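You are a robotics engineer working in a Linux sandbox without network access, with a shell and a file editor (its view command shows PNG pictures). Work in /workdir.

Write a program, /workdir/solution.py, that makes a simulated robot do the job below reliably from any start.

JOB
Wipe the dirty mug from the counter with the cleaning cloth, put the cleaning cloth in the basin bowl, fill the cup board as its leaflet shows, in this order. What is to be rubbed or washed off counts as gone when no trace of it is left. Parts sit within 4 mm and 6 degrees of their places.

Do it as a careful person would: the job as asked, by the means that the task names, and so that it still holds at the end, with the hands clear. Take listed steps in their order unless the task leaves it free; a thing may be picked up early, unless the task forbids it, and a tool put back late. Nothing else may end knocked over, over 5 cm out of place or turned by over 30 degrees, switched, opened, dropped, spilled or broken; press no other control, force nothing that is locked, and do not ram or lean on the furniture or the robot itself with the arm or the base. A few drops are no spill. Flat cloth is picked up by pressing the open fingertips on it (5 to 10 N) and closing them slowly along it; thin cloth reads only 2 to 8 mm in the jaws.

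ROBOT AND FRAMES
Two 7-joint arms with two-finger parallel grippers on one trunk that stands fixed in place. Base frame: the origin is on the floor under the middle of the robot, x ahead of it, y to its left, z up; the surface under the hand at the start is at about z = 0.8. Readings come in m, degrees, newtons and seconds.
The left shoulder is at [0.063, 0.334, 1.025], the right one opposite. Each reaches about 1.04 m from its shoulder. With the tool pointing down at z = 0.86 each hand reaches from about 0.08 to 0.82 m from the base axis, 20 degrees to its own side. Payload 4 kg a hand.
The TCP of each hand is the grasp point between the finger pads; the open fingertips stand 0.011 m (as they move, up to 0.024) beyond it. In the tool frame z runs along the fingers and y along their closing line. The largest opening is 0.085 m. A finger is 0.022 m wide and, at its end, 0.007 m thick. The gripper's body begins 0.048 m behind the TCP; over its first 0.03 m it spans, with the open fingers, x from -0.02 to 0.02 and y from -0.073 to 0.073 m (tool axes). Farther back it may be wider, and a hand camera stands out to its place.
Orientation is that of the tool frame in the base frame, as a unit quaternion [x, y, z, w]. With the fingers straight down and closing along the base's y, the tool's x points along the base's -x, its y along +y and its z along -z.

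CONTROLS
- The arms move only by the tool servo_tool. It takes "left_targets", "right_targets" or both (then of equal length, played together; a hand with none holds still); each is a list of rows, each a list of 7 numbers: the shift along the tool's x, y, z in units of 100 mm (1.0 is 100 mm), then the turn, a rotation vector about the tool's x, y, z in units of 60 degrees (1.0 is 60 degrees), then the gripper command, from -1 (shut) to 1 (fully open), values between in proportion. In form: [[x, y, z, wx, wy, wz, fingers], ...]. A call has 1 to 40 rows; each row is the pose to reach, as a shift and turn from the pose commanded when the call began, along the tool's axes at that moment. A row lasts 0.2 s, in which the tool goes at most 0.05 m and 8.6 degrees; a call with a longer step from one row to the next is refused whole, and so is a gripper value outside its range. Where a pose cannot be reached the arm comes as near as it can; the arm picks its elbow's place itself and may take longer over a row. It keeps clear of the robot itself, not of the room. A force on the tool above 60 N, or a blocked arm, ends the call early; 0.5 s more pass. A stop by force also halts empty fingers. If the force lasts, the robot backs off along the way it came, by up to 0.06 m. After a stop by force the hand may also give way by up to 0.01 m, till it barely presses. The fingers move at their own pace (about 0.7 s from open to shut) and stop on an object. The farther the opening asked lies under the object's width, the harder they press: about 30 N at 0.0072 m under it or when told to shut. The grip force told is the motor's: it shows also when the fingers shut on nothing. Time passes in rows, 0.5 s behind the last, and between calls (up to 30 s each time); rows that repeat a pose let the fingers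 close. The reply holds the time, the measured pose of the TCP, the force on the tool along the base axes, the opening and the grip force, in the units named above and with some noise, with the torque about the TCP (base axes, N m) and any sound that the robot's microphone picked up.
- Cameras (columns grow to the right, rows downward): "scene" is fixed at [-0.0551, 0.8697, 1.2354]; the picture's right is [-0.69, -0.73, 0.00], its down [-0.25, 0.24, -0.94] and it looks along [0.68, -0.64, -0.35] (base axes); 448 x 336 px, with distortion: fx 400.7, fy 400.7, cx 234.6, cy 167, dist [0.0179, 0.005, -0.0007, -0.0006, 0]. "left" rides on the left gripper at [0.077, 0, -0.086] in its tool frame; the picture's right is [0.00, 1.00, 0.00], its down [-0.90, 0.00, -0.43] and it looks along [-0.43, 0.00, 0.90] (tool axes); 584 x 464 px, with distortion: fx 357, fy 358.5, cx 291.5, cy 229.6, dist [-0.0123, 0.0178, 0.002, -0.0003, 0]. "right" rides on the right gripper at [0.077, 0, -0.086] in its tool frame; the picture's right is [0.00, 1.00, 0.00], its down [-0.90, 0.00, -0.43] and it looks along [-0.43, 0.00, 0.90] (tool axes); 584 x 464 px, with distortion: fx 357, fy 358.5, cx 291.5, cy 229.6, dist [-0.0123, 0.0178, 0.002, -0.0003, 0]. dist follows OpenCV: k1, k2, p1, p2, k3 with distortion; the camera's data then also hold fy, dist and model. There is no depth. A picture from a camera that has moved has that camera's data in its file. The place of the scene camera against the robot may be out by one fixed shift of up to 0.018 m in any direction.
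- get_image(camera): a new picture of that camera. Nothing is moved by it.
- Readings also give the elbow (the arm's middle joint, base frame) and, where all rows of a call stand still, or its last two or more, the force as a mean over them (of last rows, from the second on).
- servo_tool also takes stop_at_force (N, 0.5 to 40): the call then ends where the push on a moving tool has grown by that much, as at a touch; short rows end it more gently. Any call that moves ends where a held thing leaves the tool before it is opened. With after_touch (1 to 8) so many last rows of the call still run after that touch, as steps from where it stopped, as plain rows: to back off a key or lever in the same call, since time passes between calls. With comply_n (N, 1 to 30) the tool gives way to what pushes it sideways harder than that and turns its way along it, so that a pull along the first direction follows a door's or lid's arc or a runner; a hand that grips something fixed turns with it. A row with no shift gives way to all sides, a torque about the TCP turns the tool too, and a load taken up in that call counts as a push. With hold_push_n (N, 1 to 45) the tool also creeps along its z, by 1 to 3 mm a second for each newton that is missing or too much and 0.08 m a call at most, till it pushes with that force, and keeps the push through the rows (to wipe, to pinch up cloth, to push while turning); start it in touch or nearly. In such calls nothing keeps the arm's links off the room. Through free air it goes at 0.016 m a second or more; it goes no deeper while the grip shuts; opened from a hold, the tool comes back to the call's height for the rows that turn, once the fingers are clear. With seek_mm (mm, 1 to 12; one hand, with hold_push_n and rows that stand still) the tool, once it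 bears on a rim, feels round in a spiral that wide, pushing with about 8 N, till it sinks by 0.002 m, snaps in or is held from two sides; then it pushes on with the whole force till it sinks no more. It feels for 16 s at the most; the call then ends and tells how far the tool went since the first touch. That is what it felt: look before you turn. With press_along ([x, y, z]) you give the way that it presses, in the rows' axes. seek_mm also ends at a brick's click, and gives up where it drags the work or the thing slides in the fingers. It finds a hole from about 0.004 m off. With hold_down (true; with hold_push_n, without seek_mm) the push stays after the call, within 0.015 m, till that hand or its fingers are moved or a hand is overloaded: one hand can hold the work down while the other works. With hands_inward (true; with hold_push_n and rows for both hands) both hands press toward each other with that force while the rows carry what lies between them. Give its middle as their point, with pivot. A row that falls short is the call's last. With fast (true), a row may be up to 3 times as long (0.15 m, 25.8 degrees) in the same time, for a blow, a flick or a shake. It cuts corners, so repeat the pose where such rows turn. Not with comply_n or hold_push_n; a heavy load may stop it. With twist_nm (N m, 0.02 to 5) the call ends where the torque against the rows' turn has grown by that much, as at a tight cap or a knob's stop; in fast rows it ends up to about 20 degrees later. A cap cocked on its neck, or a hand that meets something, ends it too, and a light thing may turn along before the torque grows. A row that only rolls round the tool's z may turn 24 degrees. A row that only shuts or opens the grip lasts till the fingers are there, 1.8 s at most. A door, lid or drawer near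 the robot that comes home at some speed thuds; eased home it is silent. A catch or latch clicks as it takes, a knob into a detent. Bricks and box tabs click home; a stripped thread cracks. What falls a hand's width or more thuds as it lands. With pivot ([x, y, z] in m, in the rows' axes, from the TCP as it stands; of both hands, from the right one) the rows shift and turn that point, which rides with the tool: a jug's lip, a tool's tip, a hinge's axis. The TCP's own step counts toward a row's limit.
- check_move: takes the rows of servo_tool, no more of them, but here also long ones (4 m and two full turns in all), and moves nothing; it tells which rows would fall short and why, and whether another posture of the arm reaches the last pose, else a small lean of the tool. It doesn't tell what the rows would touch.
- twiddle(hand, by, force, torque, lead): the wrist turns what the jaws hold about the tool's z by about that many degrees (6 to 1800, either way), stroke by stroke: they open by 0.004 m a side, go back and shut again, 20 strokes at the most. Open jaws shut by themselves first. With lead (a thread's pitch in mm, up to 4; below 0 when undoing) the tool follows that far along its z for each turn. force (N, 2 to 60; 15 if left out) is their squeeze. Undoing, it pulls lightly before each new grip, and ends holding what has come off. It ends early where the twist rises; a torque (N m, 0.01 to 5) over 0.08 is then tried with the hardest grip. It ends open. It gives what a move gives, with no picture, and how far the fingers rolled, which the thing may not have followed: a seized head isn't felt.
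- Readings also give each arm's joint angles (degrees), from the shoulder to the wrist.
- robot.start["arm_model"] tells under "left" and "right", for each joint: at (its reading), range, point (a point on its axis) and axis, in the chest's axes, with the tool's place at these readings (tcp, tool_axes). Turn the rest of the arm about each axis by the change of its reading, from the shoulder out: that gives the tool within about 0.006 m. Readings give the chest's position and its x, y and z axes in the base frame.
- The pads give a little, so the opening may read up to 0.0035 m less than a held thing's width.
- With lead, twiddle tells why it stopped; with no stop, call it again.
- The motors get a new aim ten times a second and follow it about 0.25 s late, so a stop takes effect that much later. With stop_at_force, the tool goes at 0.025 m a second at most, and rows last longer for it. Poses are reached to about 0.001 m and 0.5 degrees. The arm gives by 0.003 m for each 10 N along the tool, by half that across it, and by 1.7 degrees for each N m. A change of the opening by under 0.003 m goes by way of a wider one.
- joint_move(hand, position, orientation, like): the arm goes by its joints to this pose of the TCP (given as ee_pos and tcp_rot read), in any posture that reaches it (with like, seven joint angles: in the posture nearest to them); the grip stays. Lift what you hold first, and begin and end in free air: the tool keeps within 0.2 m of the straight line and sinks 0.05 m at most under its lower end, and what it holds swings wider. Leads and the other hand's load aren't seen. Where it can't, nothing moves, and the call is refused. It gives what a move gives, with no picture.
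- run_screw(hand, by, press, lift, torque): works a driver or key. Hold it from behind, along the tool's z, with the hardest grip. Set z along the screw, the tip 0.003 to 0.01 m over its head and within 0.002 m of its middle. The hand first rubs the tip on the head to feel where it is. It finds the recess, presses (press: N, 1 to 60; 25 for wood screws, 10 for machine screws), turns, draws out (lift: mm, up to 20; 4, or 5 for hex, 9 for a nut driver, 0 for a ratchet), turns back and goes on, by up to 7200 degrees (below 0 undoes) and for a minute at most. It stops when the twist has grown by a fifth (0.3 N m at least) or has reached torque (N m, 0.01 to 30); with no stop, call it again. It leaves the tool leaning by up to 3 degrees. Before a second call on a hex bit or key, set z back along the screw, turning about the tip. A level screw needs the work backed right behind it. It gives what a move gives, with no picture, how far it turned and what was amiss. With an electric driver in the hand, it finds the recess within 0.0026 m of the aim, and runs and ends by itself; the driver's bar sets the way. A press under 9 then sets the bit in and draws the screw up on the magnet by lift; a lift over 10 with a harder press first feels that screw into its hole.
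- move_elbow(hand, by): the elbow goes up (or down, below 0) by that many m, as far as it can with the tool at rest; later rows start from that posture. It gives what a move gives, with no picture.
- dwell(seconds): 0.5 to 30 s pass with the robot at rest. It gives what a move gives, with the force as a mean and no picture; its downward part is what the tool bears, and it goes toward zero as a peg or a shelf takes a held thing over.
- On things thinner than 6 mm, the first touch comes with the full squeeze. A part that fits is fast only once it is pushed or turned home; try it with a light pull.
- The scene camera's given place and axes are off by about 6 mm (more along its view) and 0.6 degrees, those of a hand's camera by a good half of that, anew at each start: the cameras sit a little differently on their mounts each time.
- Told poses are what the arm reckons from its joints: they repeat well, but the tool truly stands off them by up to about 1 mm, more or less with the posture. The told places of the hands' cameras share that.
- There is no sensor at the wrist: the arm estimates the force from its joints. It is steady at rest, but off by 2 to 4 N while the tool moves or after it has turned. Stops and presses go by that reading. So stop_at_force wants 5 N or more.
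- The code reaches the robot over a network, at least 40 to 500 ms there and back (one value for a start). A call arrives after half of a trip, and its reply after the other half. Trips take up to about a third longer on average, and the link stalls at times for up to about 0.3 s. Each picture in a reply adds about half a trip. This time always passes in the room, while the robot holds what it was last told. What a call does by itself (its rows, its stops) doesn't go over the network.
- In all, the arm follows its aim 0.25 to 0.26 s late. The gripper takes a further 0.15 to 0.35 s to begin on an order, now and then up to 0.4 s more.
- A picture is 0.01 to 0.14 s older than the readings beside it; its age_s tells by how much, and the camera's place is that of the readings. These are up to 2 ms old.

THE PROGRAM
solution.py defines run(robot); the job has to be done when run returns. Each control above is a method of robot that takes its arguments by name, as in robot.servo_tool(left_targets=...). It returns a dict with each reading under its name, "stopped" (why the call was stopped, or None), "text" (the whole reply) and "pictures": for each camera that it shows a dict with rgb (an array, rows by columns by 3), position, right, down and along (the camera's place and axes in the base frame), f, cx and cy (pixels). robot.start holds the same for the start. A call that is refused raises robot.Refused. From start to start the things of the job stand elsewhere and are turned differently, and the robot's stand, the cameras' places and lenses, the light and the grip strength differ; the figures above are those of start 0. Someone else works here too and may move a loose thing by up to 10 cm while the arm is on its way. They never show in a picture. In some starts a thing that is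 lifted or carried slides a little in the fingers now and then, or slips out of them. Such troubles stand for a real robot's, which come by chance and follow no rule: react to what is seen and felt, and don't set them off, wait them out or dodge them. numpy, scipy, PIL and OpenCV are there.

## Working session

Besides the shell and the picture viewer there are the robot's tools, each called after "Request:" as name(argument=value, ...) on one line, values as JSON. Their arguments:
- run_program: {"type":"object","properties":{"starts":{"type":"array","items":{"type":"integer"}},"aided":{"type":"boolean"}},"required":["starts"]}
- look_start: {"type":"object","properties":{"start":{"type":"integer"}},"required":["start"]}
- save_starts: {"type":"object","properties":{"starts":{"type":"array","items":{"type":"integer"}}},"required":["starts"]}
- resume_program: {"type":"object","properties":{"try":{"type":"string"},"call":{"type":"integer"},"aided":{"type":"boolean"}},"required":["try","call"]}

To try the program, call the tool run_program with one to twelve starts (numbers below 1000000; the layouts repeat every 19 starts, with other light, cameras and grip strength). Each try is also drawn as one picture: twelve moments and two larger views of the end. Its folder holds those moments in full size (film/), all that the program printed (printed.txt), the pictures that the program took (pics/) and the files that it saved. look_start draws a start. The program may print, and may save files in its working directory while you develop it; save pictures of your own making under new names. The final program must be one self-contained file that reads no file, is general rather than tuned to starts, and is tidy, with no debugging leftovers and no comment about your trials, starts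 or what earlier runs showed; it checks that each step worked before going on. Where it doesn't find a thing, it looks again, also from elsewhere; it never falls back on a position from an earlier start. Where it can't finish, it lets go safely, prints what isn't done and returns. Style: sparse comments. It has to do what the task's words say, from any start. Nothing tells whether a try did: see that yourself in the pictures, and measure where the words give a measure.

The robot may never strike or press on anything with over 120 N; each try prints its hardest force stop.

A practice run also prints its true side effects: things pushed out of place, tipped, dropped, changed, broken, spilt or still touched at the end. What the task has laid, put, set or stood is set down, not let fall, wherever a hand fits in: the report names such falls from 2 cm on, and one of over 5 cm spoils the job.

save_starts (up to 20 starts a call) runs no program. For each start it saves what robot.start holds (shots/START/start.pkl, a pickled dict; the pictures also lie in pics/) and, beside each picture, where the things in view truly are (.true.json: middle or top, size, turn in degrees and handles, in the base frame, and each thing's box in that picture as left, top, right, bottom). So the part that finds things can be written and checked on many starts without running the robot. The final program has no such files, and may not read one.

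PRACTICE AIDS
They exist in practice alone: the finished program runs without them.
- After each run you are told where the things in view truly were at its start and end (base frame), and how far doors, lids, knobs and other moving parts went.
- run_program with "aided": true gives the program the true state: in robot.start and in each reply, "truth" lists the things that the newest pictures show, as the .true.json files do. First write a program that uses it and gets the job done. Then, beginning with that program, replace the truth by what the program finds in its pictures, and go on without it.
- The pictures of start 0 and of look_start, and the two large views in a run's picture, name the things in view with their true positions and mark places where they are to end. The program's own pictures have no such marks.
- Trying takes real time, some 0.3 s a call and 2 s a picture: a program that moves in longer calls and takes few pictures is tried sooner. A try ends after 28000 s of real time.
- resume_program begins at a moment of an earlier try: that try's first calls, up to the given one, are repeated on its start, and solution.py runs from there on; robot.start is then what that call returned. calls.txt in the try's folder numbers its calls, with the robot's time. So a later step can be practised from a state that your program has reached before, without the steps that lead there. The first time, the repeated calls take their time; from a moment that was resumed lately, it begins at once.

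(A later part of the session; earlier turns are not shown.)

```bash
cd /workdir && cat dev/p1_motion.py dev/p2_plan.py
```

```text
"""Wipe the dirty mug, lay the cloth in the basin and fill the cup board.

A pose is [x, y, z, yaw, tilt, cant]: the TCP, the bearing of the hand's camera side, the lean of
the fingers toward that side and their lean along the closing line.
"""
from dataclasses import dataclass, replace

import cv2
import numpy as np
from scipy import ndimage
from scipy.optimize import least_squares
from scipy.spatial.transform import Rotation

COUNTER = 0.8
UP = np.array([0.0, 0.0, 1.0])
OPEN = 0.085
FINGERTIP = 0.024
WRIST, UPPER_ARM, FOREARM = 0.31, 0.421, 0.314
LENS, LENS_TILT = np.array([0.077, 0.0, -0.086]), 25.5


class Failed(Exception):
    pass


def wrap(angle):
    return (angle + 180.0) % 360.0 - 180.0


def heading(angle):
    angle = np.radians(angle)
    return np.stack([np.cos(angle), np.sin(angle), np.zeros_like(angle)], -1)


def bearing(vector):
    return np.degrees(np.arctan2(vector[..., 1], vector[..., 0]))


def length(vector):
    return np.linalg.norm(vector, axis=-1)


def apart(a, b):
    return length(np.asarray(a)[..., :2] - np.asarray(b)[..., :2])


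def pose_at(point, yaw, tilt=0.0, cant=0.0):
    return np.array([*point, yaw, tilt, cant], float)


def shifted(pose, shift):
    out = np.array(pose, float)
    out[..., :3] += shift
    return out


def at_height(pose, z):
    out = np.array(pose, float)
    out[..., 2] = z
    return out


def axes(pose):
    angles = pose[..., [3, 5, 4]] * [1, 1, -1]
    return Rotation.from_euler("ZXY", angles, degrees=True).as_matrix() * [1, -1, -1]


def lens_at(point, yaw, tilt):
    pose = pose_at(point, yaw, tilt)
    return shifted(pose, -axes(pose) @ LENS)


def between(a, b, step, turn=8.2):
    count = int(np.ceil(max(length((b - a)[:3]) / step, length((b - a)[3:]) / turn, 1)))
    return np.linspace(a, b, count + 1)[1:]


class Hand:
    def __init__(self, robot, name):
        self.robot, self.name, self.reply = robot, name, robot.start
        self.side = 1 if name == "left" else -1
        shoulder = robot.start["arm_model"][name]["point"][1]
        self.shoulder = robot.start["chest position"] + shoulder @ np.array(robot.start["chest axes"])
        self.aim = self.measured()
        self.opening = OPEN
        self.mount = np.zeros(6)

    def read(self, key):
        return np.array(self.reply[f"{self.name}_{key}"], float)

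    @property
    def gap(self):
        return float(self.read("finger_gap"))

    def measured(self):
        turned = Rotation.from_quat(self.read("tcp_rot")).as_matrix() * [1, -1, -1]
        yaw, cant, tilt = Rotation.from_matrix(turned).as_euler("ZXY", degrees=True)
        return self.unwound(pose_at(self.read("ee_pos"), yaw, -tilt, cant))

    def outward(self, point):
        return bearing(np.asarray(point)[..., :2] - self.shoulder[:2])

    def unwound(self, pose):
        """The same pose with its yaw within half a turn of the arm's own bearing."""
        out, ahead = np.array(pose, float), self.outward(pose)
        out[..., 3] = ahead + wrap(out[..., 3] - ahead)
        return out

    def strain(self, pose):
        """0 for an easy pose, up to a few near the arm's limits, infinite beyond them."""
        fingers = axes(pose)[..., 2]
        wrist = pose[..., :3] - WRIST * fingers - self.shoulder
        span, ahead = length(wrist), bearing(wrist)
        bend = np.arccos(np.clip((span ** 2 + FOREARM ** 2 - UPPER_ARM ** 2) / (2 * span * FOREARM), -1, 1))
        slope = (np.arcsin(wrist[..., 2] / span) - bend)[..., None]
        forearm = heading(ahead) * np.cos(slope) + UP * np.sin(slope)
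        flex = np.degrees(np.arccos(np.clip((forearm * fingers).sum(-1), -1, 1)))
        twist = np.abs(wrap(pose[..., 3] - ahead))
        parts = np.maximum([(span - 0.66) / 0.062, (0.33 - span) / 0.065, (flex - 100) / 14, (twist - 90) / 65], 0)
        return np.where(parts.max(0) > 1, np.inf, (parts ** 2).sum(0))

    def path(self, ways, step=0.045, turn=8.2):
        """Poses with their openings; a way is a pose to go to or, as a number, an opening from there on."""
        pose, opening, path = self.aim, self.opening, []
        for way, following in zip(ways, [*ways[1:], 0.0]):
            if np.ndim(way):
                path += [(p, opening) for p in between(pose, self.unwound(way), step, turn)]
                pose = path[-1][0]
            else:
                opening = way
                if not np.ndim(following):
                    path.append((pose, opening))
        return path

    def move(self, *ways, step=0.045, turn=8.2, **options):
        """Follows the ways and tells whether the hand got to their end."""
        path = self.path(ways, step, turn)
        while path:
            count = 1
            while count < min(40, len(path)) and length((path[count][0] - self.aim)[3:]) < 170:
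                count += 1
            part, path = path[:count], path[count:]
            frame = axes(self.aim)
            rows = [[*(pose - self.aim)[:3] @ frame * 10,
                     *Rotation.from_matrix(frame.T @ axes(pose)).as_rotvec(degrees=True) / 60,
                     2 * opening / OPEN - 1] for pose, opening in part]
            self.reply = self.robot.servo_tool(**{f"{self.name}_targets": np.array(rows).tolist()}, **options)
            goal, self.opening = part[-1]
            if not self.settle(goal, "hold_push_n" in options):
                return False
        return True

    def settle(self, goal, crept=False):
        here = self.measured()
        here[3] = goal[3] + wrap(here[3] - goal[3]) if abs(wrap(here[3] - goal[3])) < 30 else here[3]
        there = length((here - goal)[:3]) < 0.012 and length((here - goal)[3:]) < 6
        self.aim = goal if there and not crept and not self.reply["stopped"] else here
        return (there or crept) and not self.reply["stopped"]

    def grip(self, opening):
        self.move(opening)
        return self.gap

    def unfold(self, pose):
        """Goes to a pose in free air with the elbow up and the wrist in the middle of its range."""
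        ahead = self.outward(pose)
        posture = [-self.side * ahead, 0, 0, 100, 0, 55, self.side * wrap(ahead - pose[3])]
        try:
            self.reply = self.robot.joint_move(
                hand=self.name, position=pose[:3].tolist(), like=[float(angle) for angle in posture],
                orientation=Rotation.from_matrix(axes(pose)).as_quat().tolist())
            return self.settle(self.unwound(pose))
        except self.robot.Refused:
            wound = self.outward(self.aim) - self.side * self.read("joint angles")[6]
            self.aim[3] = wound + wrap(self.aim[3] - wound)
            return self.move(pose)


@dataclass(frozen=True)
class Kind:
    name: str
    radius: float
    foot: float
    height: float
    wall: float
    taper: float
    bite: float
    handle: float = 0.0


COASTER = Kind("coaster", 0.046, 0.046, 0.017, 0.0015, 0.0, 0.008)
CREAM_MUG = Kind("cream mug", 0.046, 0.040, 0.088, 0.0035, 2.0, 0.028, 0.084)
GREY_MUG = Kind("grey mug", 0.045, 0.036, 0.087, 0.0035, 3.0, 0.028, 0.083)
CLEAR_GLASS = Kind("clear glass", 0.037, 0.027, 0.085, 0.002, 5.0, 0.028)
SMOKED_GLASS = Kind("smoked glass", 0.039, 0.032, 0.087, 0.002, 4.5, 0.028)
MUGS, GLASSES = (CREAM_MUG, GREY_MUG), (SMOKED_GLASS, CLEAR_GLASS)

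BOARD_HALF, BOARD_TOP = np.array([0.13, 0.14]), COUNTER + 0.02
RECESSES = np.array([[-0.0675, 0.079], [0.0675, 0.079], [-0.0675, -0.056], [0.0675, -0.056]])
RECESS_RADIUS, RECESS_DEPTH, CORK = 0.048, 0.003, 0.004
BASIN_MIDDLE, BASIN_HALF, BASIN_TOP = np.array([0.035, 0.0]), np.array([0.225, 0.25]), COUNTER + 0.125
PINCH_OPENING = 0.03

# Balls in the tool frame, as x, y, z and radius.
HAND_BALLS = np.array(
    [[0, side * y, z, r] for side in (1, -1) for y, z, r in
     ((0.017, 0.012, 0.013), (0.022, -0.008, 0.014), (0.032, -0.03, 0.018), (0.047, -0.06, 0.022))]
    + [[0, 0, -z, 0.047] for z in (0.1, 0.15, 0.2, 0.25, 0.31)]
    + [[0.08, y, -0.1, 0.028] for y in (-0.015, 0.015)])


@dataclass(eq=False)
class Thing:
    kind: Kind
    at: np.ndarray
    yaw: float = 0.0

    @property
    def top(self):
        return self.at + UP * self.kind.height

    def discs(self):
        """Its outline from above, as distance along the handle and radius."""
        reach = self.kind.handle
        return [(0.0, self.kind.radius)] + [(reach - back, 0.008) for back in (0.008, 0.022) if reach]


@dataclass
class Board:
    at: np.ndarray
    yaw: float
    kinds: tuple = ()

    def point(self, spot):
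        spot = np.asarray(spot, float)
        return self.at + spot[..., :1] * heading(self.yaw) + spot[..., 1:] * heading(self.yaw + 90)

    def recess(self, index):
        return self.point(RECESSES[index]) - UP * RECESS_DEPTH


class Room:
    """What stands where, and how far a hand or a carried thing keeps off it."""

    def __init__(self):
        self.things, self.bowl, self.board = [], None, None

    def gap(self, points, across, below, skip):
        def off(aside, top):
            return np.maximum(aside - across, points[..., 2] - below - top)

        outside = np.abs(points[..., :2] - self.bowl[:2] - BASIN_MIDDLE) - BASIN_HALF + 0.05
        gaps = [off(length(np.maximum(outside, 0)) - 0.05, BASIN_TOP)]
        leaflet = self.bowl[0] - 0.03 + 0.5 * (points[..., 2] - COUNTER)
        gaps.append(off(np.maximum(leaflet - points[..., 0], self.bowl[1] + BASIN_HALF[1] - points[..., 1]), 1.1))
        for thing in self.things:
            if thing is not skip:
                gaps += [off(apart(points, thing.at + out * heading(thing.yaw)) - radius, thing.top[2])
                         for out, radius in thing.discs()]
        return np.min(gaps, axis=0)

    def hand_gap(self, poses, skip=None):
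        points = poses[..., None, :3] + HAND_BALLS[:, :3] @ np.swapaxes(axes(poses), -1, -2)
        return self.gap(points, HAND_BALLS[:, 3], HAND_BALLS[:, 3], skip).min(-1)

    def thing_gap(self, thing, feet, yaws):
        return np.min([self.gap(feet + out * heading(yaws), radius, 0.0, thing)
                       for out, radius in thing.discs()], axis=0)


def pinch_pose(kind, foot, yaw, side, tilt):
    """The pose that pinches the rim, with the thing's middle to the left (side 1) or right of the hand."""
    yaw = np.asarray(yaw, float)
    pose = np.zeros(yaw.shape + (6,))
    pose[..., 3], pose[..., 4], pose[..., 5] = yaw, tilt, side * kind.taper
    depth = kind.bite / 2
    radius = kind.radius - kind.wall / 2 - depth * np.tan(np.radians(kind.taper))
    corner = 0.011 * abs(np.sin(np.radians(tilt)))
    contact = foot + UP * (kind.height - depth + corner) - side * radius * heading(yaw + 90)
    pose[..., :3] = contact - axes(pose)[..., 2] * (FINGERTIP - depth)
    return pose


@dataclass
class Plan:
    cost: float
    side: int
    take: np.ndarray
    put: np.ndarray


def pinch_costs(room, hand, thing, foot, yaws, side, tilt):
    poses = pinch_pose(thing.kind, foot, yaws, side, tilt)
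    gap = room.hand_gap(poses, thing)
    cost = hand.strain(poses) + hand.strain(shifted(poses, UP * 0.05))
    return poses, cost + np.where(gap < 0.002, np.inf, 3 * np.maximum(1 - gap / 0.025, 0) ** 2)


def plan_carry(room, hand, thing, foot, yaw, start=None):
    """The easiest rim pinch that takes a thing to a place, or None."""
    start, kind, best = start or thing, thing.kind, None
    yaws = start.yaw + np.arange(0.0, 360.0, 7.5)
    for side in (1, -1):
        for tilt in (0, 8, 14, 20, 27):
            takes, take_cost = pinch_costs(room, hand, thing, start.at, yaws, side, tilt)
            puts, put_cost = pinch_costs(room, hand, thing, foot, yaws + yaw - start.yaw, side, tilt)
            takes, puts = hand.unwound(takes), hand.unwound(puts)
            take_cost += np.abs(takes[:, 3] - hand.outward(start.at)) / 400
            cost = take_cost[:, None] + put_cost + np.abs(takes[:, 3:4] - puts[:, 3]) / 300 + tilt / 15
            if kind.handle:
                off_handle = np.abs(wrap(yaws - side * 90 - start.yaw)) > 40
                cost[~np.diag(off_handle)] = np.inf
            i, j = np.unravel_index(cost.argmin(), cost.shape)
            if cost[i, j] < (best.cost if best else np.inf):
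                best = Plan(cost[i, j], side, takes[i], puts[j])
    return best


def plan_route(room, hand, thing, start, end):
    """Poses that carry a held thing from over `start` to over `end`, as low and as straight as can be."""
    arm, twist = thing.at - start[:3], thing.yaw - start[3]
    middle = (start + end) / 2
    detours = np.mgrid[-0.3:0.16:0.05, -0.25:0.26:0.05, 0:1].reshape(3, -1).T
    vias = [middle] + sorted((shifted(middle, d) for d in detours), key=lambda v: apart(v, start) + apart(v, end))
    for height, margin in ((0.05, 0.012), (0.05, 0.005), (0.11, 0.012), (0.135, 0.005)):
        for via in vias:
            ways = [at_height(pose, COUNTER + height - arm[2]) for pose in (start, via, end)]
            poses = np.vstack([between(ways[0], ways[1], 0.015), between(ways[1], ways[2], 0.015)])
            feet = poses[:, :3] + UP * arm[2] + length(arm[:2]) * heading(bearing(arm) + poses[:, 3] - start[3])
            gap = np.minimum(room.thing_gap(thing, feet, poses[:, 3] + twist), room.hand_gap(poses, thing))
            needed = np.minimum(margin, 0.25 * np.minimum(apart(poses, start), apart(poses, end)) - 0.002)
            if (gap > needed).all() and np.isfinite(hand.strain(poses)).all():
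                return ways
    return None
```

```bash
cd /workdir && cat dev/aided.py dev/logger.py dev/fake.py dev/vis0.py dev/mont.py
```

```text
def run(robot):
    np.set_printoptions(precision=4, suppress=True, linewidth=200)
    room = Room(); L, R = Hand(robot, 'left'), Hand(robot, 'right')
    def conv(t):
        k = {'steel coaster': COASTER, 'clear glass': CLEAR_GLASS, 'smoked glass': SMOKED_GLASS}.get(t['name'])
        if t['name'] == 'mug': k = GREY_MUG if t['size'][1] < 0.091 else CREAM_MUG
        if k is None: return None
        c = np.array(t['centre'])-UP*k.height/2
        if k.handle: c -= 0.019*heading(t['yaw'])
        th = Thing(k, c, t['yaw']); th.tilt = t['tilt']
        return th
    def board(tr):
        for t in tr:
            if t['name'] == 'cup board': room.board = Board(np.array([*t['centre'][:2], BOARD_TOP]), t['yaw'])
            if t['name'] == 'basin bowl': room.bowl = np.array(t['top'])
    def shot(hand, tag, thing=None):
        r = robot.get_image(camera=hand.name); r['tag'] = tag; r['aim'] = hand.aim
        board(r['truth'])
        seen = [c for c in map(conv, r['truth']) if c]
        if thing is not None:
            same = [c for c in seen if c.kind == thing.kind]
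            if not same: print('NOT SEEN', thing.kind.name); return thing
            c = min(same, key=lambda c: apart(c.at, hand.aim))
            print('   ', tag, c.kind.name, c.at, c.yaw, 'tilt', c.tilt)
            return c
        return seen
    def travel(hand, goal, *more):
        z = max(min(hand.aim[2], goal[2]), 0.9)
        while z < 1.1:
            a, b = at_height(hand.aim, max(z, hand.aim[2])), hand.unwound(at_height(goal, max(z, goal[2])))
            if room.hand_gap(between(a, b, 0.02)).min() > 0.012: break
            z += 0.02
        ways = ([a] if a[2] > hand.aim[2] else [])+[*more, b, goal]
        if not hand.move(*ways): print('NOT THERE', goal, hand.aim)
    def look(hand, thing, tag):
        best = None
        for up in (0.17, 0.2, 0.24):
            for tilt in (10, 18, 25, 33, 42):
                for dy in (0, -30, 30, -60, 60):
                    p = lens_at(thing.top+UP*up, hand.outward(thing.at)+dy, tilt)
                    c = hand.strain(p)+abs(tilt-20)/30+abs(dy)/200+up*20+(9 if room.hand_gap(p) < 0.025 else 0)
                    if thing.kind.handle and 100 < abs(wrap(thing.yaw-p[3])) < 150: c += 2
                    if best is None or c < best[0]: best = c, p
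        travel(hand, best[1], OPEN)
        c = shot(hand, tag, thing); thing.at, thing.yaw = c.at, c.yaw
    def carry(hand, thing, foot, yaw):
        look(hand, thing, 'before')
        if not thing.kind.handle: yaw = thing.yaw
        plan = plan_carry(room, hand, thing, foot, yaw)
        print('PLAN', hand.name, thing.kind.name, plan)
        if plan is None: return False
        route = plan_route(room, hand, thing, plan.take, plan.put)
        if route is None: print('NO ROUTE'); return False
        travel(hand, shifted(plan.take, UP*(thing.kind.bite+0.015)), PINCH_OPENING)
        if thing.kind is COASTER and not hasattr(carry, 'felt'):
            carry.felt = 1
            hand.move(shifted(plan.take, -UP*0.01), step=0.001, stop_at_force=5); print('FELT', hand.aim-plan.take)
        hand.move(plan.take, step=0.006, stop_at_force=8)
        hand.grip(0.0)
        shot(hand, 'pinched', thing)
        if not hand.move(route[0], step=0.015) or not hand.move(*route[1:], step=0.035): print('CARRY STOPPED')
        shot(hand, 'held', thing)
        hand.move(shifted(plan.put, UP*0.008), step=0.01)
        hand.move(shifted(plan.put, -UP*0.006), step=0.001, stop_at_force=5); print('DOWN', hand.aim-plan.put)
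        hand.grip(0.024)
        hand.move(shifted(plan.put, UP*0.045), step=0.02)
        thing.at, thing.yaw = foot, yaw
        look(hand, thing, 'after')
        print('RESULT', thing.kind.name, ((thing.at-foot)*1000).round(1), wrap(thing.yaw-yaw))
        return True
    def park(hand): travel(hand, pose_at([0.38, hand.side*0.52, 1.08], hand.side*20, 10))
    board(robot.start['truth'])
    seen = [c for c in map(conv, robot.start['truth']) if c]
    R.unfold(lens_at([0.46, -0.46, 1.24], 0, 12)); seen += shot(R, 'survey')
    for p, t in (([0.46, -0.26, 1.24], 12), ([0.68, -0.25, 1.24], 30)):
        R.move(lens_at(p, 0, t), lens_at(p, 0, t)); seen += shot(R, 'survey')
    park(R)
    L.unfold(lens_at([0.46, 0.02, 1.24], 0, 12)); seen += shot(L, 'survey')
    for p, t in (([0.46, 0.36, 1.24], 12), ([0.62, 0.36, 1.2], 25)):
        L.move(lens_at(p, 0, t), lens_at(p, 0, t)); seen += shot(L, 'survey')
    for c in seen[::-1]:
        if not any(t.kind == c.kind and (c.kind is not COASTER or apart(t.at, c.at) < 0.08) for t in room.things): room.things.append(c)
    cup = {t.kind: t for t in room.things}
    def see_board():
        b = room.board
        travel(L, lens_at([min(b.at[0]-0.02, 0.70), b.at[1], BOARD_TOP+0.3], 0, 22), OPEN); shot(L, 'board')
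        print('BOARD', room.board)
    see_board()
    b = room.board
    need = room.bowl[1]+0.259-b.point(RECESSES[1]+[0.083, 0])[1]
    if need > 0:
        shift = np.array([-0.004, need, 0]); print('SHIFT', shift)
        if int(b.at[0]*1000) % 2:
            p = pose_at(b.point([0, -0.056])+UP*0.021, b.yaw+90)
            travel(L, shifted(p, UP*0.01), 0.056)
            L.move(shifted(p, -UP*0.01), step=0.001, stop_at_force=5); print('FELT', L.aim-p)
            L.move(shifted(L.aim, UP*0.002)); L.grip(0.03)
            L.move(shifted(L.aim, shift), step=0.004); L.grip(0.056)
        else:
            p = pose_at(b.point([0, -0.01])+UP*0.012, b.yaw+90, 10)
            travel(L, shifted(p, UP*0.01), OPEN)
            L.move(shifted(p, -UP*0.015), step=0.001, stop_at_force=18); print('FELT', L.aim-p)
            L.move(shifted(L.aim, shift), step=0.004, hold_push_n=20)
        L.move(shifted(L.aim, UP*0.04))
        see_board()
    b = room.board
    order = sorted(range(4), key=lambda i: -b.recess(i)[0])
    for c, i in zip(sorted([t for t in room.things if t.kind is COASTER], key=lambda t: -t.at[1]), order):
        carry(L, c, b.recess(i), 0)
    spot = cup[CREAM_MUG].at.copy()
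    for k, i in ((CREAM_MUG, 0), (GREY_MUG, 1), (SMOKED_GLASS, 3), (CLEAR_GLASS, 2)):
        t = cup[k]; goal = room.board.recess(i)+UP*CORK
        plan = plan_carry(room, L, t, goal, room.board.yaw)
        if plan is None or plan.cost > 5:
            opts = []
            for y in (np.arange(0, 360, 30.) if k.handle else [t.yaw]):
                p2 = plan_carry(room, L, t, goal, room.board.yaw, Thing(k, spot, y))
                for h in (L, R):
                    p1 = p2 and plan_carry(room, h, t, spot, y)
                    if p1: opts.append((p1.cost+p2.cost, y, h.name))
            _, y, h = min(opts)
            if h == 'right': park(L)
            carry(L if h == 'left' else R, t, spot, y)
            if h == 'right': park(R)
        carry(L, t, goal, room.board.yaw)
    see_board()
    park(L)


_run = run
def run(robot):
    import pickle, time
    log = [('start', {}, robot.start)]
    class Spy:
        start, Refused = robot.start, robot.Refused
        def __getattr__(self, name):
            def call(**kw):
                r = getattr(robot, name)(**kw)
                log.append((name, kw, r))
                if name == 'get_image':
                    print(f"#{len(log)-1} pic {kw['camera']}"); return r
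                for h in ('left', 'right'):
                    if h+'_targets' in kw or kw.get('hand') == h:
                        extra = [x[:150] for x in r['text'].split('\n') if not x.startswith(('t:', 'left_', 'right_', 'chest', 'left joints', 'right joints'))]
                        print(f"#{len(log)-1} t{r['t']:.1f}", h[0], r[h+'_ee_pos'], 'F', r[h+'_wrist_force'], 'gap', r[h+'_finger_gap'], r[h+'_grip_force'], 'q', [round(x) for x in r[h+'_joint angles']], extra or '')
                return r
            return call
    t0 = time.time()
    globals()['LOG'] = log
    try:
        _run(Spy())
    finally:
        pickle.dump(log, open('log.pkl', 'wb'))
        print('wall', round(time.time()-t0), ' '*2500+'.')
"""kinematic stand-in for dry runs of the aided program"""
import sys, json, glob, pickle, runpy, os, numpy as np
from scipy.spatial.transform import Rotation as Rot
class Fake:
    class Refused(Exception): pass
    def __init__(s, n):
        s.start = pickle.load(open(f'/workdir/shots/{n}/start.pkl','rb')); s.start['pictures'] = {}
        T = {}
        for f in glob.glob(f'/workdir/shots/{n}/pics/*.true.json'):
            for t in json.load(open(f))['things']: T[t['name'], tuple(t.get('centre', ()))] = t
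        s.T = s.start['truth'] = list(T.values()); s.s = dict(s.start); s.s['text'] = ''; s.held = {}
    def get_image(s, camera): return dict(s.s, truth=s.T)
    def joint_move(s, hand, position, orientation, like):
        s.s[hand+'_ee_pos'] = position; s.s[hand+'_tcp_rot'] = orientation; s.s['t'] += 6; return dict(s.s)
    def servo_tool(s, **kw):
        for h in ('left','right'):
            rows = kw.get(h+'_targets')
            if not rows: continue
            a = np.array([[0]*7]+rows); assert len(rows) <= 40 and np.abs(a[:,6]).max() <= 1
            r = Rot.from_rotvec(a[:,3:6]*60, degrees=True); k = 3 if kw.get('fast') else 1
            assert np.linalg.norm(np.diff(a[:,:3],axis=0),axis=1).max() <= 0.5*k and np.degrees((r[:-1].inv()*r[1:]).magnitude()).max() <= 8.6*k
            p0 = np.array(s.s[h+'_ee_pos']); R0 = Rot.from_quat(s.s[h+'_tcp_rot']); p = p0+R0.apply(a[-1,:3]/10); R = R0*r[-1]
            s.s[h+'_ee_pos'] = p.round(4).tolist(); s.s[h+'_tcp_rot'] = R.as_quat().tolist(); g = (a[-1,6]+1)*0.0425
            s.s[h+'_finger_gap'] = round(max(g, 0.002),4); s.s['t'] += 0.2*len(rows)+0.8
            t = s.held.get(h)
            if t:
                d = R*R0.inv(); t['centre'] = (p+d.apply(np.array(t['centre'])-p0)).tolist(); t['yaw'] += d.as_euler('ZXY',degrees=True)[0]
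            if g > 0.01: s.held[h] = None
            elif not t: s.held[h] = min([t for t in s.T if t['name'] in ('mug','steel coaster','clear glass','smoked glass')], key=lambda t: np.linalg.norm((t['centre']-p)[:2]))
        return dict(s.s)
os.makedirs('/tmp/fake', exist_ok=True); os.chdir('/tmp/fake')
for n in sys.argv[1:]:
    print('=====', n); f = Fake(int(n)); runpy.run_path('/workdir/solution.py')['run'](f); print('TIME', round(f.s['t']))
import pickle, glob, numpy as np, cv2
from scipy.spatial.transform import Rotation as Rot
from PIL import Image
def proj(pic, P):
    d = np.asarray(P, float)-pic['position']; z = d@pic['along']; x = d@pic['right']/z; y = d@pic['down']/z
    k1,k2,p1,p2,k3 = pic['dist']; r = x*x+y*y; s = 1+r*(k1+r*(k2+r*k3))
    return np.stack([pic['f']*(x*s+2*p1*x*y+p2*(r+2*x*x))+pic['cx'], pic['fy']*(y*s+p1*(r+2*y*y)+2*p2*x*y)+pic['cy']], -1)
def plane(pic, o, a, b, na, nb, res):
    i, j = np.mgrid[:na, :nb]
    P = np.array(o)+((i-(na-1)/2)*res)[..., None]*np.array(a)+((j-(nb-1)/2)*res)[..., None]*np.array(b)
    return cv2.remap(pic['rgb'], proj(pic, P).astype(np.float32), None, cv2.INTER_CUBIC)
def gam(a, k=1.5): return (255*(np.clip(a,0,255)/255)**(1/k)).astype('uint8')
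def grid(im, step):
    im = im.copy(); h, w = im.shape[:2]
    for k in range(-20, 21):
        y = int(h/2+k*step); x = int(w/2+k*step)
        if 0 <= y < h: im[y, ::4] = (0,255,255) if k else (255,0,0)
        if 0 <= x < w: im[::4, x] = (0,255,255) if k else (255,0,0)
    return im
import sys
from PIL import Image, ImageDraw
def mont(files,out,cols=3,scale=1.0,gain=1.0):
    ims=[Image.open(f).convert('RGB') for f in files]
    w=int(max(i.width for i in ims)*scale);h=int(max(i.height for i in ims)*scale)
    W=Image.new('RGB',(w*min(cols,len(ims)),h*((len(ims)+cols-1)//cols)))
    for k,(i,f) in enumerate(zip(ims,files)):
        i=i.resize((int(i.width*scale),int(i.height*scale)),Image.LANCZOS).point(lambda v:min(255,int(255*(v/255)**(1/gain))))
        ImageDraw.Draw(i).text((3,3),f.split('/')[-1],fill=(0,255,255))
        W.paste(i,((k%cols)*w,(k//cols)*h))
    W.save(out)
if __name__=='__main__':
    mont(sys.argv[5:],sys.argv[1],int(sys.argv[2]),float(sys.argv[3]),float(sys.argv[4]))
```

Request:
run_program(starts=[1,3,4,9,13,14,6,7], aided=true)

```text
start 1: the program ran to its end; ended at 311 s after 179 calls; force stops 0; side effects: none; picture: runs/009_start1/film.png
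truly, at the start (base frame, m): cleaning cloth middle [0.835, -0.382, 0.815], its own corners [[0.778, -0.374, 0.822], [0.862, -0.396, 0.834], [0.896, -0.313, 0.804], [0.815, -0.307, 0.813]], 41% lying open; mug middle [0.451, -0.193, 0.844], turned -113.0 degrees; basin bowl top [0.945, 0.0, 0.828], turned -90.0 degrees; cup board middle [0.756, 0.372, 0.81], turned -86.0 degrees; steel coaster middle [0.461, 0.173, 0.812], turned -6.0 degrees; mug middle [0.464, -0.024, 0.844], turned -102.0 degrees; steel coaster middle [0.472, 0.286, 0.812], turned -6.0 degrees; steel coaster middle [0.484, 0.399, 0.812], turned -6.0 degrees; clear glass middle [0.569, -0.436, 0.843], turned 90.0 degrees; steel coaster middle [0.495, 0.513, 0.812], turned -6.0 degrees; smoked glass middle [0.619, -0.319, 0.844], turned 9.0 degrees
truly, at the end (base frame, m): cleaning cloth middle [0.835, -0.382, 0.815], its own corners [[0.778, -0.374, 0.822], [0.862, -0.396, 0.834], [0.896, -0.313, 0.804], [0.815, -0.307, 0.813]], 41% lying open; mug middle [0.848, 0.301, 0.862], turned -68.0 degrees; cup board middle [0.756, 0.373, 0.81], turned -86.0 degrees; steel coaster middle [0.695, 0.437, 0.822], turned -11.0 degrees; mug middle [0.833, 0.431, 0.862], turned -84.0 degrees; steel coaster middle [0.706, 0.303, 0.822], turned -5.0 degrees; steel coaster middle [0.832, 0.446, 0.822], turned -5.0 degrees; clear glass middle [0.695, 0.439, 0.861], turned 94.0 degrees; steel coaster middle [0.842, 0.312, 0.822], turned -3.0 degrees; smoked glass middle [0.703, 0.298, 0.862], turned 16.0 degrees; long tray middle [0.478, 0.343, 0.804], turned -96.0 degrees
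truly, parts that move: top left vanity drawer slides from 0 (shut) to 465 (open) mm: 0 at the start, 0 to 0 on the way, 0 at the end; second left vanity drawer slides from 0 (shut) to 465 (open) mm: 0 at the start, 0 to 0 on the way, 0 at the end; third left vanity drawer slides from 0 (shut) to 465 (open) mm: 0 at the start, 0 to 0 on the way, 0 at the end; pop-up plug slides from 0 (shut) to 11 (open) mm: -0 at the start, -0 to -0 on the way, -0 at the end
                                                                                                                                                                                                                                                                                                                                                                                                                                                                                                                                                                                                                                                                                                                                                                                                                                                                                                                                                                                                                                                                                                                                                                                                                                                                                                                                                                                                                                                                                                                                                                                                                                                                                                                                                                                                                                                                                                                                                                                                                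                                                                                                                                                                                                                                                                                                                                                                                                                                                                                                                                                                                  .

start 3: the program ran to its end; ended at 252 s after 139 calls; force stops 0; side effects: none; picture: runs/009_start3/film.png
truly, at the start (base frame, m): cleaning cloth middle [0.685, -0.332, 0.815], its own corners [[0.628, -0.324, 0.822], [0.712, -0.346, 0.834], [0.745, -0.263, 0.804], [0.665, -0.257, 0.813]], 41% lying open; mug middle [0.375, -0.209, 0.844], turned 12.0 degrees; basin bowl top [0.795, 0.05, 0.828], turned -90.0 degrees; cup board middle [0.587, 0.433, 0.81], turned 93.0 degrees; steel coaster middle [0.352, 0.225, 0.812], turned 36.0 degrees; mug middle [0.39, -0.007, 0.844], turned -128.0 degrees; steel coaster middle [0.328, 0.345, 0.812], turned 5.0 degrees; steel coaster middle [0.317, 0.458, 0.812], turned 5.0 degrees; clear glass middle [0.325, -0.41, 0.843], turned -85.0 degrees; steel coaster middle [0.306, 0.572, 0.812], turned 5.0 degrees; smoked glass middle [0.439, -0.417, 0.844], turned 35.0 degrees; towel middle [0.597, 0.036, 0.841], its own corners [[0.509, 0.223, 0.809], [0.469, -0.138, 0.809], [0.706, -0.145, 0.834], [0.706, 0.219, 0.832]], 45% lying open
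truly, at the end (base frame, m): cleaning cloth middle [0.685, -0.332, 0.815], its own corners [[0.628, -0.324, 0.822], [0.712, -0.346, 0.834], [0.745, -0.263, 0.804], [0.665, -0.257, 0.813]], 41% lying open; mug middle [0.501, 0.518, 0.865], turned 87.0 degrees; basin bowl top [0.795, 0.05, 0.828], turned -90.0 degrees; cup board middle [0.587, 0.433, 0.81], turned 93.0 degrees; steel coaster middle [0.507, 0.5, 0.826], turned 35.0 degrees; mug middle [0.513, 0.379, 0.865], turned 94.0 degrees; steel coaster middle [0.512, 0.361, 0.822], turned 4.0 degrees; steel coaster middle [0.64, 0.504, 0.822], turned 5.0 degrees; clear glass middle [0.325, -0.41, 0.843], turned -85.0 degrees; steel coaster middle [0.646, 0.369, 0.822], turned 5.0 degrees; smoked glass middle [0.439, -0.417, 0.844], turned 35.0 degrees; long tray middle [0.323, 0.402, 0.804], turned -84.0 degrees; hairbrush middle [0.576, 0.663, 0.82], turned -42.0 degrees; top left vanity drawer middle [0.45, 0.51, 0.678], slid to 0.0 (shut 0.0, open 0.465); top right vanity drawer middle [0.45, -0.404, 0.678], slid to 0.0 (shut 0.0, open 0.465)
truly, parts that move: dish soap pump slides from 0 (shut) to 14 (open) mm: -0 at the start, -0 to -0 on the way, -0 at the end; tap lever turns from 0 (shut) to 24 (open) degrees: -0 at the start, -0 to -0 on the way, -0 at the end; top right vanity drawer slides from 0 (shut) to 465 (open) mm: 0 at the start, 0 to 0 on the way, 0 at the end; top left vanity drawer slides from 0 (shut) to 465 (open) mm: 0 at the start, 0 to 0 on the way, 0 at the end; second left vanity drawer slides from 0 (shut) to 465 (open) mm: 0 at the start, 0 to 0 on the way, 0 at the end; second right vanity drawer slides from 0 (shut) to 465 (open) mm: 0 at the start, 0 to 0 on the way, 0 at the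 end; pop-up plug slides from 0 (shut) to 11 (open) mm: -0 at the start, -0 to -0 on the way, -0 at the end
                                                                                                                                                                                                                                                                                                                                                                                                                                                                                                                                                                                                                                                                                                                                                                                                                                                                                                                                                                                                                                                                                                                                                                                                                                                                                                                                                                                                                                                                                                                                                                                                                                                                                                                                                                                                                                                                                                                                                                                                                                                                                                                                                                                                                                                                                                                                                                                    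                                                                                                                                                                                                              .

start 4: the program ran to its end; ended at 340 s after 179 calls; force stops 0; side effects: none; picture: runs/009_start4/film.png
truly, at the start (base frame, m): cleaning cloth middle [0.785, -0.482, 0.815], its own corners [[0.728, -0.474, 0.822], [0.812, -0.496, 0.834], [0.845, -0.413, 0.804], [0.765, -0.407, 0.813]], 41% lying open; mug middle [0.503, -0.315, 0.844], turned -96.0 degrees; basin bowl top [0.895, -0.1, 0.828], turned -90.0 degrees; cup board middle [0.72, 0.269, 0.81], turned -87.0 degrees; steel coaster middle [0.398, 0.042, 0.812], turned -1.0 degrees; mug middle [0.477, -0.145, 0.844], turned -114.0 degrees; steel coaster middle [0.4, 0.156, 0.812], turned -1.0 degrees; steel coaster middle [0.402, 0.27, 0.812], turned -1.0 degrees; clear glass middle [0.364, -0.584, 0.843], turned 132.0 degrees; steel coaster middle [0.401, 0.397, 0.812], turned -107.0 degrees; smoked glass middle [0.579, -0.476, 0.844], turned 67.0 degrees; long tray middle [0.401, 0.214, 0.804], turned -91.0 degrees; towel middle [0.697, -0.114, 0.841], its own corners [[0.609, 0.073, 0.809], [0.569, -0.288, 0.809], [0.806, -0.295, 0.834], [0.806, 0.069, 0.832]], 45% lying open
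truly, at the end (base frame, m): cleaning cloth middle [0.785, -0.482, 0.815], its own corners [[0.728, -0.474, 0.822], [0.812, -0.496, 0.834], [0.845, -0.413, 0.804], [0.765, -0.407, 0.813]], 41% lying open; mug middle [0.846, 0.203, 0.859], turned -32.0 degrees; cup board middle [0.72, 0.271, 0.81], turned -87.0 degrees; steel coaster middle [0.661, 0.337, 0.822], turned -5.0 degrees; mug middle [0.796, 0.329, 0.862], turned -94.0 degrees; steel coaster middle [0.667, 0.201, 0.822], turned -5.0 degrees; steel coaster middle [0.797, 0.342, 0.822], turned 40.0 degrees; clear glass middle [0.663, 0.333, 0.861], turned 140.0 degrees; steel coaster middle [0.805, 0.207, 0.822], turned -80.0 degrees; smoked glass middle [0.668, 0.196, 0.862], turned 73.0 degrees; hairbrush middle [0.676, 0.513, 0.82], turned -42.0 degrees; long tray middle [0.401, 0.214, 0.804], turned -91.0 degrees; top right vanity drawer middle [0.55, -0.554, 0.678], slid to 0.0 (shut 0.0, open 0.465)
truly, parts that move: pop-up plug slides from 0 (shut) to 11 (open) mm: -0 at the start, -0 to -0 on the way, -0 at the end; tap lever turns from 0 (shut) to 24 (open) degrees: -0 at the start, -0 to -0 on the way, -0 at the end; top right vanity drawer slides from 0 (shut) to 465 (open) mm: 0 at the start, 0 to 0 on the way, 0 at the end; top left vanity drawer slides from 0 (shut) to 465 (open) mm: 0 at the start, 0 to 0 on the way, 0 at the end; second left vanity drawer slides from 0 (shut) to 465 (open) mm: 0 at the start, 0 to 0 on the way, 0 at the end; second right vanity drawer slides from 0 (shut) to 465 (open) mm: 0 at the start, 0 to 0 on the way, 0 at the end; dish soap pump slides from 0 (shut) to 14 (open) mm: -0 at the start, -0 to -0 on the way, -0 at the end
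                                                                                                                                                                                                                                                                                                                                                                                                                                                                                                                                                                                                                                                                                                                                                                                                                                                                                                                                                                                                                                                                                                                                                                                                                                                                                                                                                                                                                                                                                                                                                                                                                                                                                                                                                                                                                                                                                                                                                                                                                                                                                                                                                                                                                                                                                                                                                                                                                                                                                                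                                                                                                  .

start 9: the program ran to its end; ended at 345 s after 199 calls; force stops 0; side effects: none; picture: runs/009_start9/film.png
truly, at the start (base frame, m): cleaning cloth middle [0.785, -0.482, 0.815], its own corners [[0.728, -0.474, 0.822], [0.812, -0.496, 0.834], [0.845, -0.413, 0.804], [0.765, -0.407, 0.813]], 41% lying open; mug middle [0.408, -0.304, 0.844], turned 83.0 degrees; basin bowl top [0.895, -0.1, 0.828], turned -90.0 degrees; cup board middle [0.711, 0.274, 0.81], turned -91.0 degrees; steel coaster middle [0.468, 0.029, 0.812], turned -3.0 degrees; mug middle [0.472, -0.146, 0.844], turned -89.0 degrees; steel coaster middle [0.474, 0.143, 0.812], turned -3.0 degrees; steel coaster middle [0.481, 0.257, 0.812], turned -3.0 degrees; clear glass middle [0.454, -0.485, 0.843], turned -26.0 degrees; steel coaster middle [0.487, 0.37, 0.812], turned -3.0 degrees; smoked glass middle [0.573, -0.496, 0.844], turned -172.0 degrees; towel middle [0.697, -0.114, 0.841], its own corners [[0.609, 0.073, 0.809], [0.569, -0.288, 0.809], [0.806, -0.295, 0.834], [0.806, 0.069, 0.832]], 45% lying open; long tray middle [0.477, 0.2, 0.804], turned -93.0 degrees
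truly, at the end (base frame, m): cleaning cloth middle [0.785, -0.482, 0.815], its own corners [[0.728, -0.474, 0.822], [0.812, -0.496, 0.834], [0.845, -0.413, 0.804], [0.765, -0.407, 0.813]], 41% lying open; mug middle [0.783, 0.224, 0.862], turned -91.0 degrees; cup board middle [0.708, 0.308, 0.81], turned -91.0 degrees; steel coaster middle [0.65, 0.243, 0.822], turned -6.0 degrees; mug middle [0.786, 0.354, 0.862], turned -92.0 degrees; steel coaster middle [0.653, 0.379, 0.822], turned -6.0 degrees; steel coaster middle [0.786, 0.24, 0.822], turned -1.0 degrees; clear glass middle [0.653, 0.377, 0.861], turned -28.0 degrees; steel coaster middle [0.789, 0.374, 0.822], turned -3.0 degrees; smoked glass middle [0.649, 0.238, 0.862], turned -175.0 degrees; hairbrush middle [0.676, 0.513, 0.82], turned -42.0 degrees; long tray middle [0.477, 0.2, 0.804], turned -93.0 degrees
truly, parts that move: pop-up plug slides from 0 (shut) to 11 (open) mm: -0 at the start, -0 to -0 on the way, -0 at the end; tap lever turns from 0 (shut) to 24 (open) degrees: -0 at the start, -0 to -0 on the way, -0 at the end; top left vanity drawer slides from 0 (shut) to 465 (open) mm: 0 at the start, 0 to 0 on the way, 0 at the end; second left vanity drawer slides from 0 (shut) to 465 (open) mm: 0 at the start, 0 to 0 on the way, 0 at the end; third left vanity drawer slides from 0 (shut) to 465 (open) mm: 0 at the start, 0 to 0 on the way, 0 at the end
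                                                                                                                                                                                                                                                                                                                                                                                                                                                                                                                                                                                                                                                                                                                                                                                                                                                                                                                                                                                                                                                                                                                                                                                                                                                                                                                                                                                                                                                                                                                                                                                                                                                                                                                                                                                                                                                                                                                                                                                                                                                                                                                                                                                                                                                                                                                                                                                                                                                                                                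                                                                                                  .

start 13: the program ran to its end; ended at 280 s after 148 calls; force stops 0; side effects: none; picture: runs/009_start13/film.png
truly, at the start (base frame, m): cleaning cloth middle [0.785, -0.332, 0.815], its own corners [[0.728, -0.324, 0.822], [0.812, -0.346, 0.834], [0.845, -0.263, 0.804], [0.765, -0.257, 0.813]], 41% lying open; mug middle [0.49, -0.169, 0.844], turned -99.0 degrees; basin bowl top [0.895, 0.05, 0.828], turned -90.0 degrees; cup board middle [0.699, 0.442, 0.81], turned -93.0 degrees; steel coaster middle [0.423, 0.189, 0.812], turned 70.0 degrees; mug middle [0.407, 0.028, 0.844], turned 164.0 degrees; steel coaster middle [0.431, 0.307, 0.812], turned 179.0 degrees; steel coaster middle [0.442, 0.428, 0.812], turned -3.0 degrees; clear glass middle [0.381, -0.323, 0.843], turned 47.0 degrees; steel coaster middle [0.448, 0.542, 0.812], turned -3.0 degrees; smoked glass middle [0.539, -0.342, 0.844], turned 24.0 degrees; long tray middle [0.439, 0.371, 0.804], turned -93.0 degrees; towel middle [0.697, 0.036, 0.841], its own corners [[0.609, 0.223, 0.809], [0.569, -0.138, 0.809], [0.806, -0.145, 0.834], [0.806, 0.219, 0.832]], 45% lying open
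truly, at the end (base frame, m): cleaning cloth middle [0.785, -0.332, 0.815], its own corners [[0.728, -0.324, 0.822], [0.812, -0.346, 0.834], [0.845, -0.263, 0.804], [0.765, -0.257, 0.813]], 41% lying open; mug middle [0.835, 0.366, 0.862], turned -90.0 degrees; cup board middle [0.76, 0.453, 0.81], turned -94.0 degrees; steel coaster middle [0.699, 0.391, 0.822], turned 71.0 degrees; mug middle [0.846, 0.501, 0.864], turned -92.0 degrees; steel coaster middle [0.708, 0.524, 0.822], turned 178.0 degrees; steel coaster middle [0.835, 0.38, 0.822], turned 16.0 degrees; clear glass middle [0.708, 0.524, 0.861], turned 55.0 degrees; steel coaster middle [0.845, 0.516, 0.822], turned -12.0 degrees; smoked glass middle [0.7, 0.391, 0.862], turned 23.0 degrees; long tray middle [0.439, 0.371, 0.804], turned -93.0 degrees; hairbrush middle [0.676, 0.663, 0.82], turned -42.0 degrees; top left vanity drawer middle [0.55, 0.51, 0.678], slid to 0.0 (shut 0.0, open 0.465)
truly, parts that move: top left vanity drawer slides from 0 (shut) to 465 (open) mm: 0 at the start, 0 to 0 on the way, 0 at the end; second left vanity drawer slides from 0 (shut) to 465 (open) mm: 0 at the start, 0 to 0 on the way, 0 at the end; third left vanity drawer slides from 0 (shut) to 465 (open) mm: 0 at the start, 0 to 0 on the way, 0 at the end; pop-up plug slides from 0 (shut) to 11 (open) mm: -0 at the start, -0 to -0 on the way, -0 at the end; top right vanity drawer slides from 0 (shut) to 465 (open) mm: 0 at the start, 0 to 0 on the way, 0 at the end
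                                                                                                                                                                                                                                                                                                                                                                                                                                                                                                                                                                                                                                                                                                                                                                                                                                                                                                                                                                                                                                                                                                                                                                                                                                                                                                                                                                                                                                                                                                                                                                                                                                                                                                                                                                                                                                                                                                                                                                                                                                                                                                                                                                                                                                                                                                                                                                                                                                                                                                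                                                                                                  .

start 14: the program ran to its end; ended at 232 s after 132 calls; force stops 0; side effects: none; picture: runs/009_start14/film.png
truly, at the start (base frame, m): cleaning cloth middle [0.735, -0.382, 0.815], its own corners [[0.678, -0.374, 0.822], [0.762, -0.396, 0.834], [0.796, -0.313, 0.804], [0.715, -0.307, 0.813]], 41% lying open; mug middle [0.347, -0.206, 0.844], turned -172.0 degrees; basin bowl top [0.845, 0.0, 0.828], turned -90.0 degrees; cup board middle [0.682, 0.381, 0.81], turned -87.0 degrees; steel coaster middle [0.468, -0.017, 0.808], turned 172.0 degrees; mug middle [0.306, -0.03, 0.844], turned -137.0 degrees; steel coaster middle [0.436, 0.201, 0.812], turned -142.0 degrees; steel coaster middle [0.432, 0.416, 0.812], turned -1.0 degrees; clear glass middle [0.341, -0.379, 0.843], turned 141.0 degrees; steel coaster middle [0.433, 0.53, 0.812], turned -1.0 degrees; smoked glass middle [0.513, -0.289, 0.844], turned -87.0 degrees; towel middle [0.647, -0.014, 0.841], its own corners [[0.559, 0.173, 0.809], [0.519, -0.188, 0.809], [0.756, -0.195, 0.834], [0.756, 0.169, 0.832]], 45% lying open
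truly, at the end (base frame, m): cleaning cloth middle [0.735, -0.382, 0.815], its own corners [[0.678, -0.374, 0.822], [0.762, -0.396, 0.834], [0.796, -0.313, 0.804], [0.715, -0.307, 0.813]], 41% lying open; mug middle [0.766, 0.304, 0.862], turned -78.0 degrees; basin bowl top [0.845, 0.0, 0.828], turned -90.0 degrees; cup board middle [0.682, 0.381, 0.81], turned -87.0 degrees; steel coaster middle [0.622, 0.446, 0.822], turned 173.0 degrees; mug middle [0.754, 0.435, 0.862], turned -88.0 degrees; steel coaster middle [0.63, 0.311, 0.822], turned -143.0 degrees; steel coaster middle [0.757, 0.453, 0.822], turned 1.0 degrees; clear glass middle [0.375, -0.463, 0.843], turned 144.0 degrees; steel coaster middle [0.765, 0.319, 0.822], turned -1.0 degrees; smoked glass middle [0.63, 0.309, 0.862], turned -89.0 degrees; long tray middle [0.431, 0.359, 0.804], turned -91.0 degrees; hairbrush middle [0.626, 0.613, 0.82], turned -42.0 degrees; top left vanity drawer middle [0.5, 0.46, 0.678], slid to 0.0 (shut 0.0, open 0.465); top right vanity drawer middle [0.5, -0.454, 0.678], slid to 0.0 (shut 0.0, open 0.465)
truly, parts that move: pop-up plug slides from 0 (shut) to 11 (open) mm: -0 at the start, -0 to -0 on the way, -0 at the end; tap lever turns from 0 (shut) to 24 (open) degrees: -0 at the start, -0 to -0 on the way, -0 at the end; top right vanity drawer slides from 0 (shut) to 465 (open) mm: 0 at the start, 0 to 0 on the way, 0 at the end; top left vanity drawer slides from 0 (shut) to 465 (open) mm: 0 at the start, 0 to 0 on the way, 0 at the end; second left vanity drawer slides from 0 (shut) to 465 (open) mm: 0 at the start, 0 to 0 on the way, 0 at the end
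                                                                                                                                                                                                                                                                                                                                                                                                                                                                                                                                                                                                                                                                                                                                                                                                                                                                                                                                                                                                                                                                                                                                                                                                                                                                                                                                                                                                                                                                                                                                                                                                                                                                                                                                                                                                                                                                                                                                                                                                                                                                                                                                                                                                                                                                                                                                                                                                                                                                                                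                                                                                                  .

start 6: the program ran to its end; ended at 314 s after 196 calls; force stops 0; side effects: none; picture: runs/009_start6/film.png
truly, at the start (base frame, m): cleaning cloth middle [0.785, -0.482, 0.815], its own corners [[0.728, -0.474, 0.822], [0.812, -0.496, 0.834], [0.845, -0.413, 0.804], [0.765, -0.407, 0.813]], 41% lying open; mug middle [0.439, -0.354, 0.844], turned 12.0 degrees; basin bowl top [0.895, -0.1, 0.828], turned -90.0 degrees; cup board middle [0.69, 0.261, 0.81], turned -75.0 degrees; steel coaster middle [0.397, -0.002, 0.812], turned 1.0 degrees; mug middle [0.448, -0.143, 0.844], turned -175.0 degrees; steel coaster middle [0.395, 0.112, 0.812], turned 1.0 degrees; steel coaster middle [0.392, 0.226, 0.812], turned 1.0 degrees; clear glass middle [0.454, -0.48, 0.843], turned -47.0 degrees; steel coaster middle [0.376, 0.35, 0.812], turned 108.0 degrees; smoked glass middle [0.579, -0.412, 0.844], turned -72.0 degrees; long tray middle [0.393, 0.169, 0.804], turned -89.0 degrees; towel middle [0.697, -0.114, 0.841], its own corners [[0.609, 0.073, 0.809], [0.569, -0.288, 0.809], [0.806, -0.295, 0.834], [0.806, 0.069, 0.832]], 45% lying open
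truly, at the end (base frame, m): cleaning cloth middle [0.785, -0.482, 0.815], its own corners [[0.728, -0.474, 0.822], [0.812, -0.496, 0.834], [0.845, -0.413, 0.804], [0.765, -0.407, 0.813]], 41% lying open; mug middle [0.793, 0.205, 0.862], turned -68.0 degrees; basin bowl top [0.895, -0.1, 0.828], turned -90.0 degrees; cup board middle [0.69, 0.261, 0.81], turned -75.0 degrees; steel coaster middle [0.619, 0.313, 0.822], turned 0.0 degrees; mug middle [0.749, 0.333, 0.862], turned -74.0 degrees; steel coaster middle [0.653, 0.182, 0.822], turned 4.0 degrees; steel coaster middle [0.748, 0.348, 0.822], turned 3.0 degrees; clear glass middle [0.618, 0.311, 0.861], turned -51.0 degrees; steel coaster middle [0.784, 0.218, 0.822], turned 153.0 degrees; smoked glass middle [0.653, 0.18, 0.862], turned -73.0 degrees; hairbrush middle [0.676, 0.513, 0.82], turned -42.0 degrees; top right vanity drawer middle [0.55, -0.554, 0.678], slid to 0.0 (shut 0.0, open 0.465); long tray middle [0.393, 0.169, 0.804], turned -89.0 degrees
truly, parts that move: pop-up plug slides from 0 (shut) to 11 (open) mm: -0 at the start, -0 to -0 on the way, -0 at the end; tap lever turns from 0 (shut) to 24 (open) degrees: -0 at the start, -0 to -0 on the way, -0 at the end; top right vanity drawer slides from 0 (shut) to 465 (open) mm: 0 at the start, 0 to 0 on the way, 0 at the end; top left vanity drawer slides from 0 (shut) to 465 (open) mm: 0 at the start, 0 to 0 on the way, 0 at the end; second left vanity drawer slides from 0 (shut) to 465 (open) mm: 0 at the start, 0 to 0 on the way, 0 at the end; second right vanity drawer slides from 0 (shut) to 465 (open) mm: 0 at the start, 0 to 0 on the way, 0 at the end
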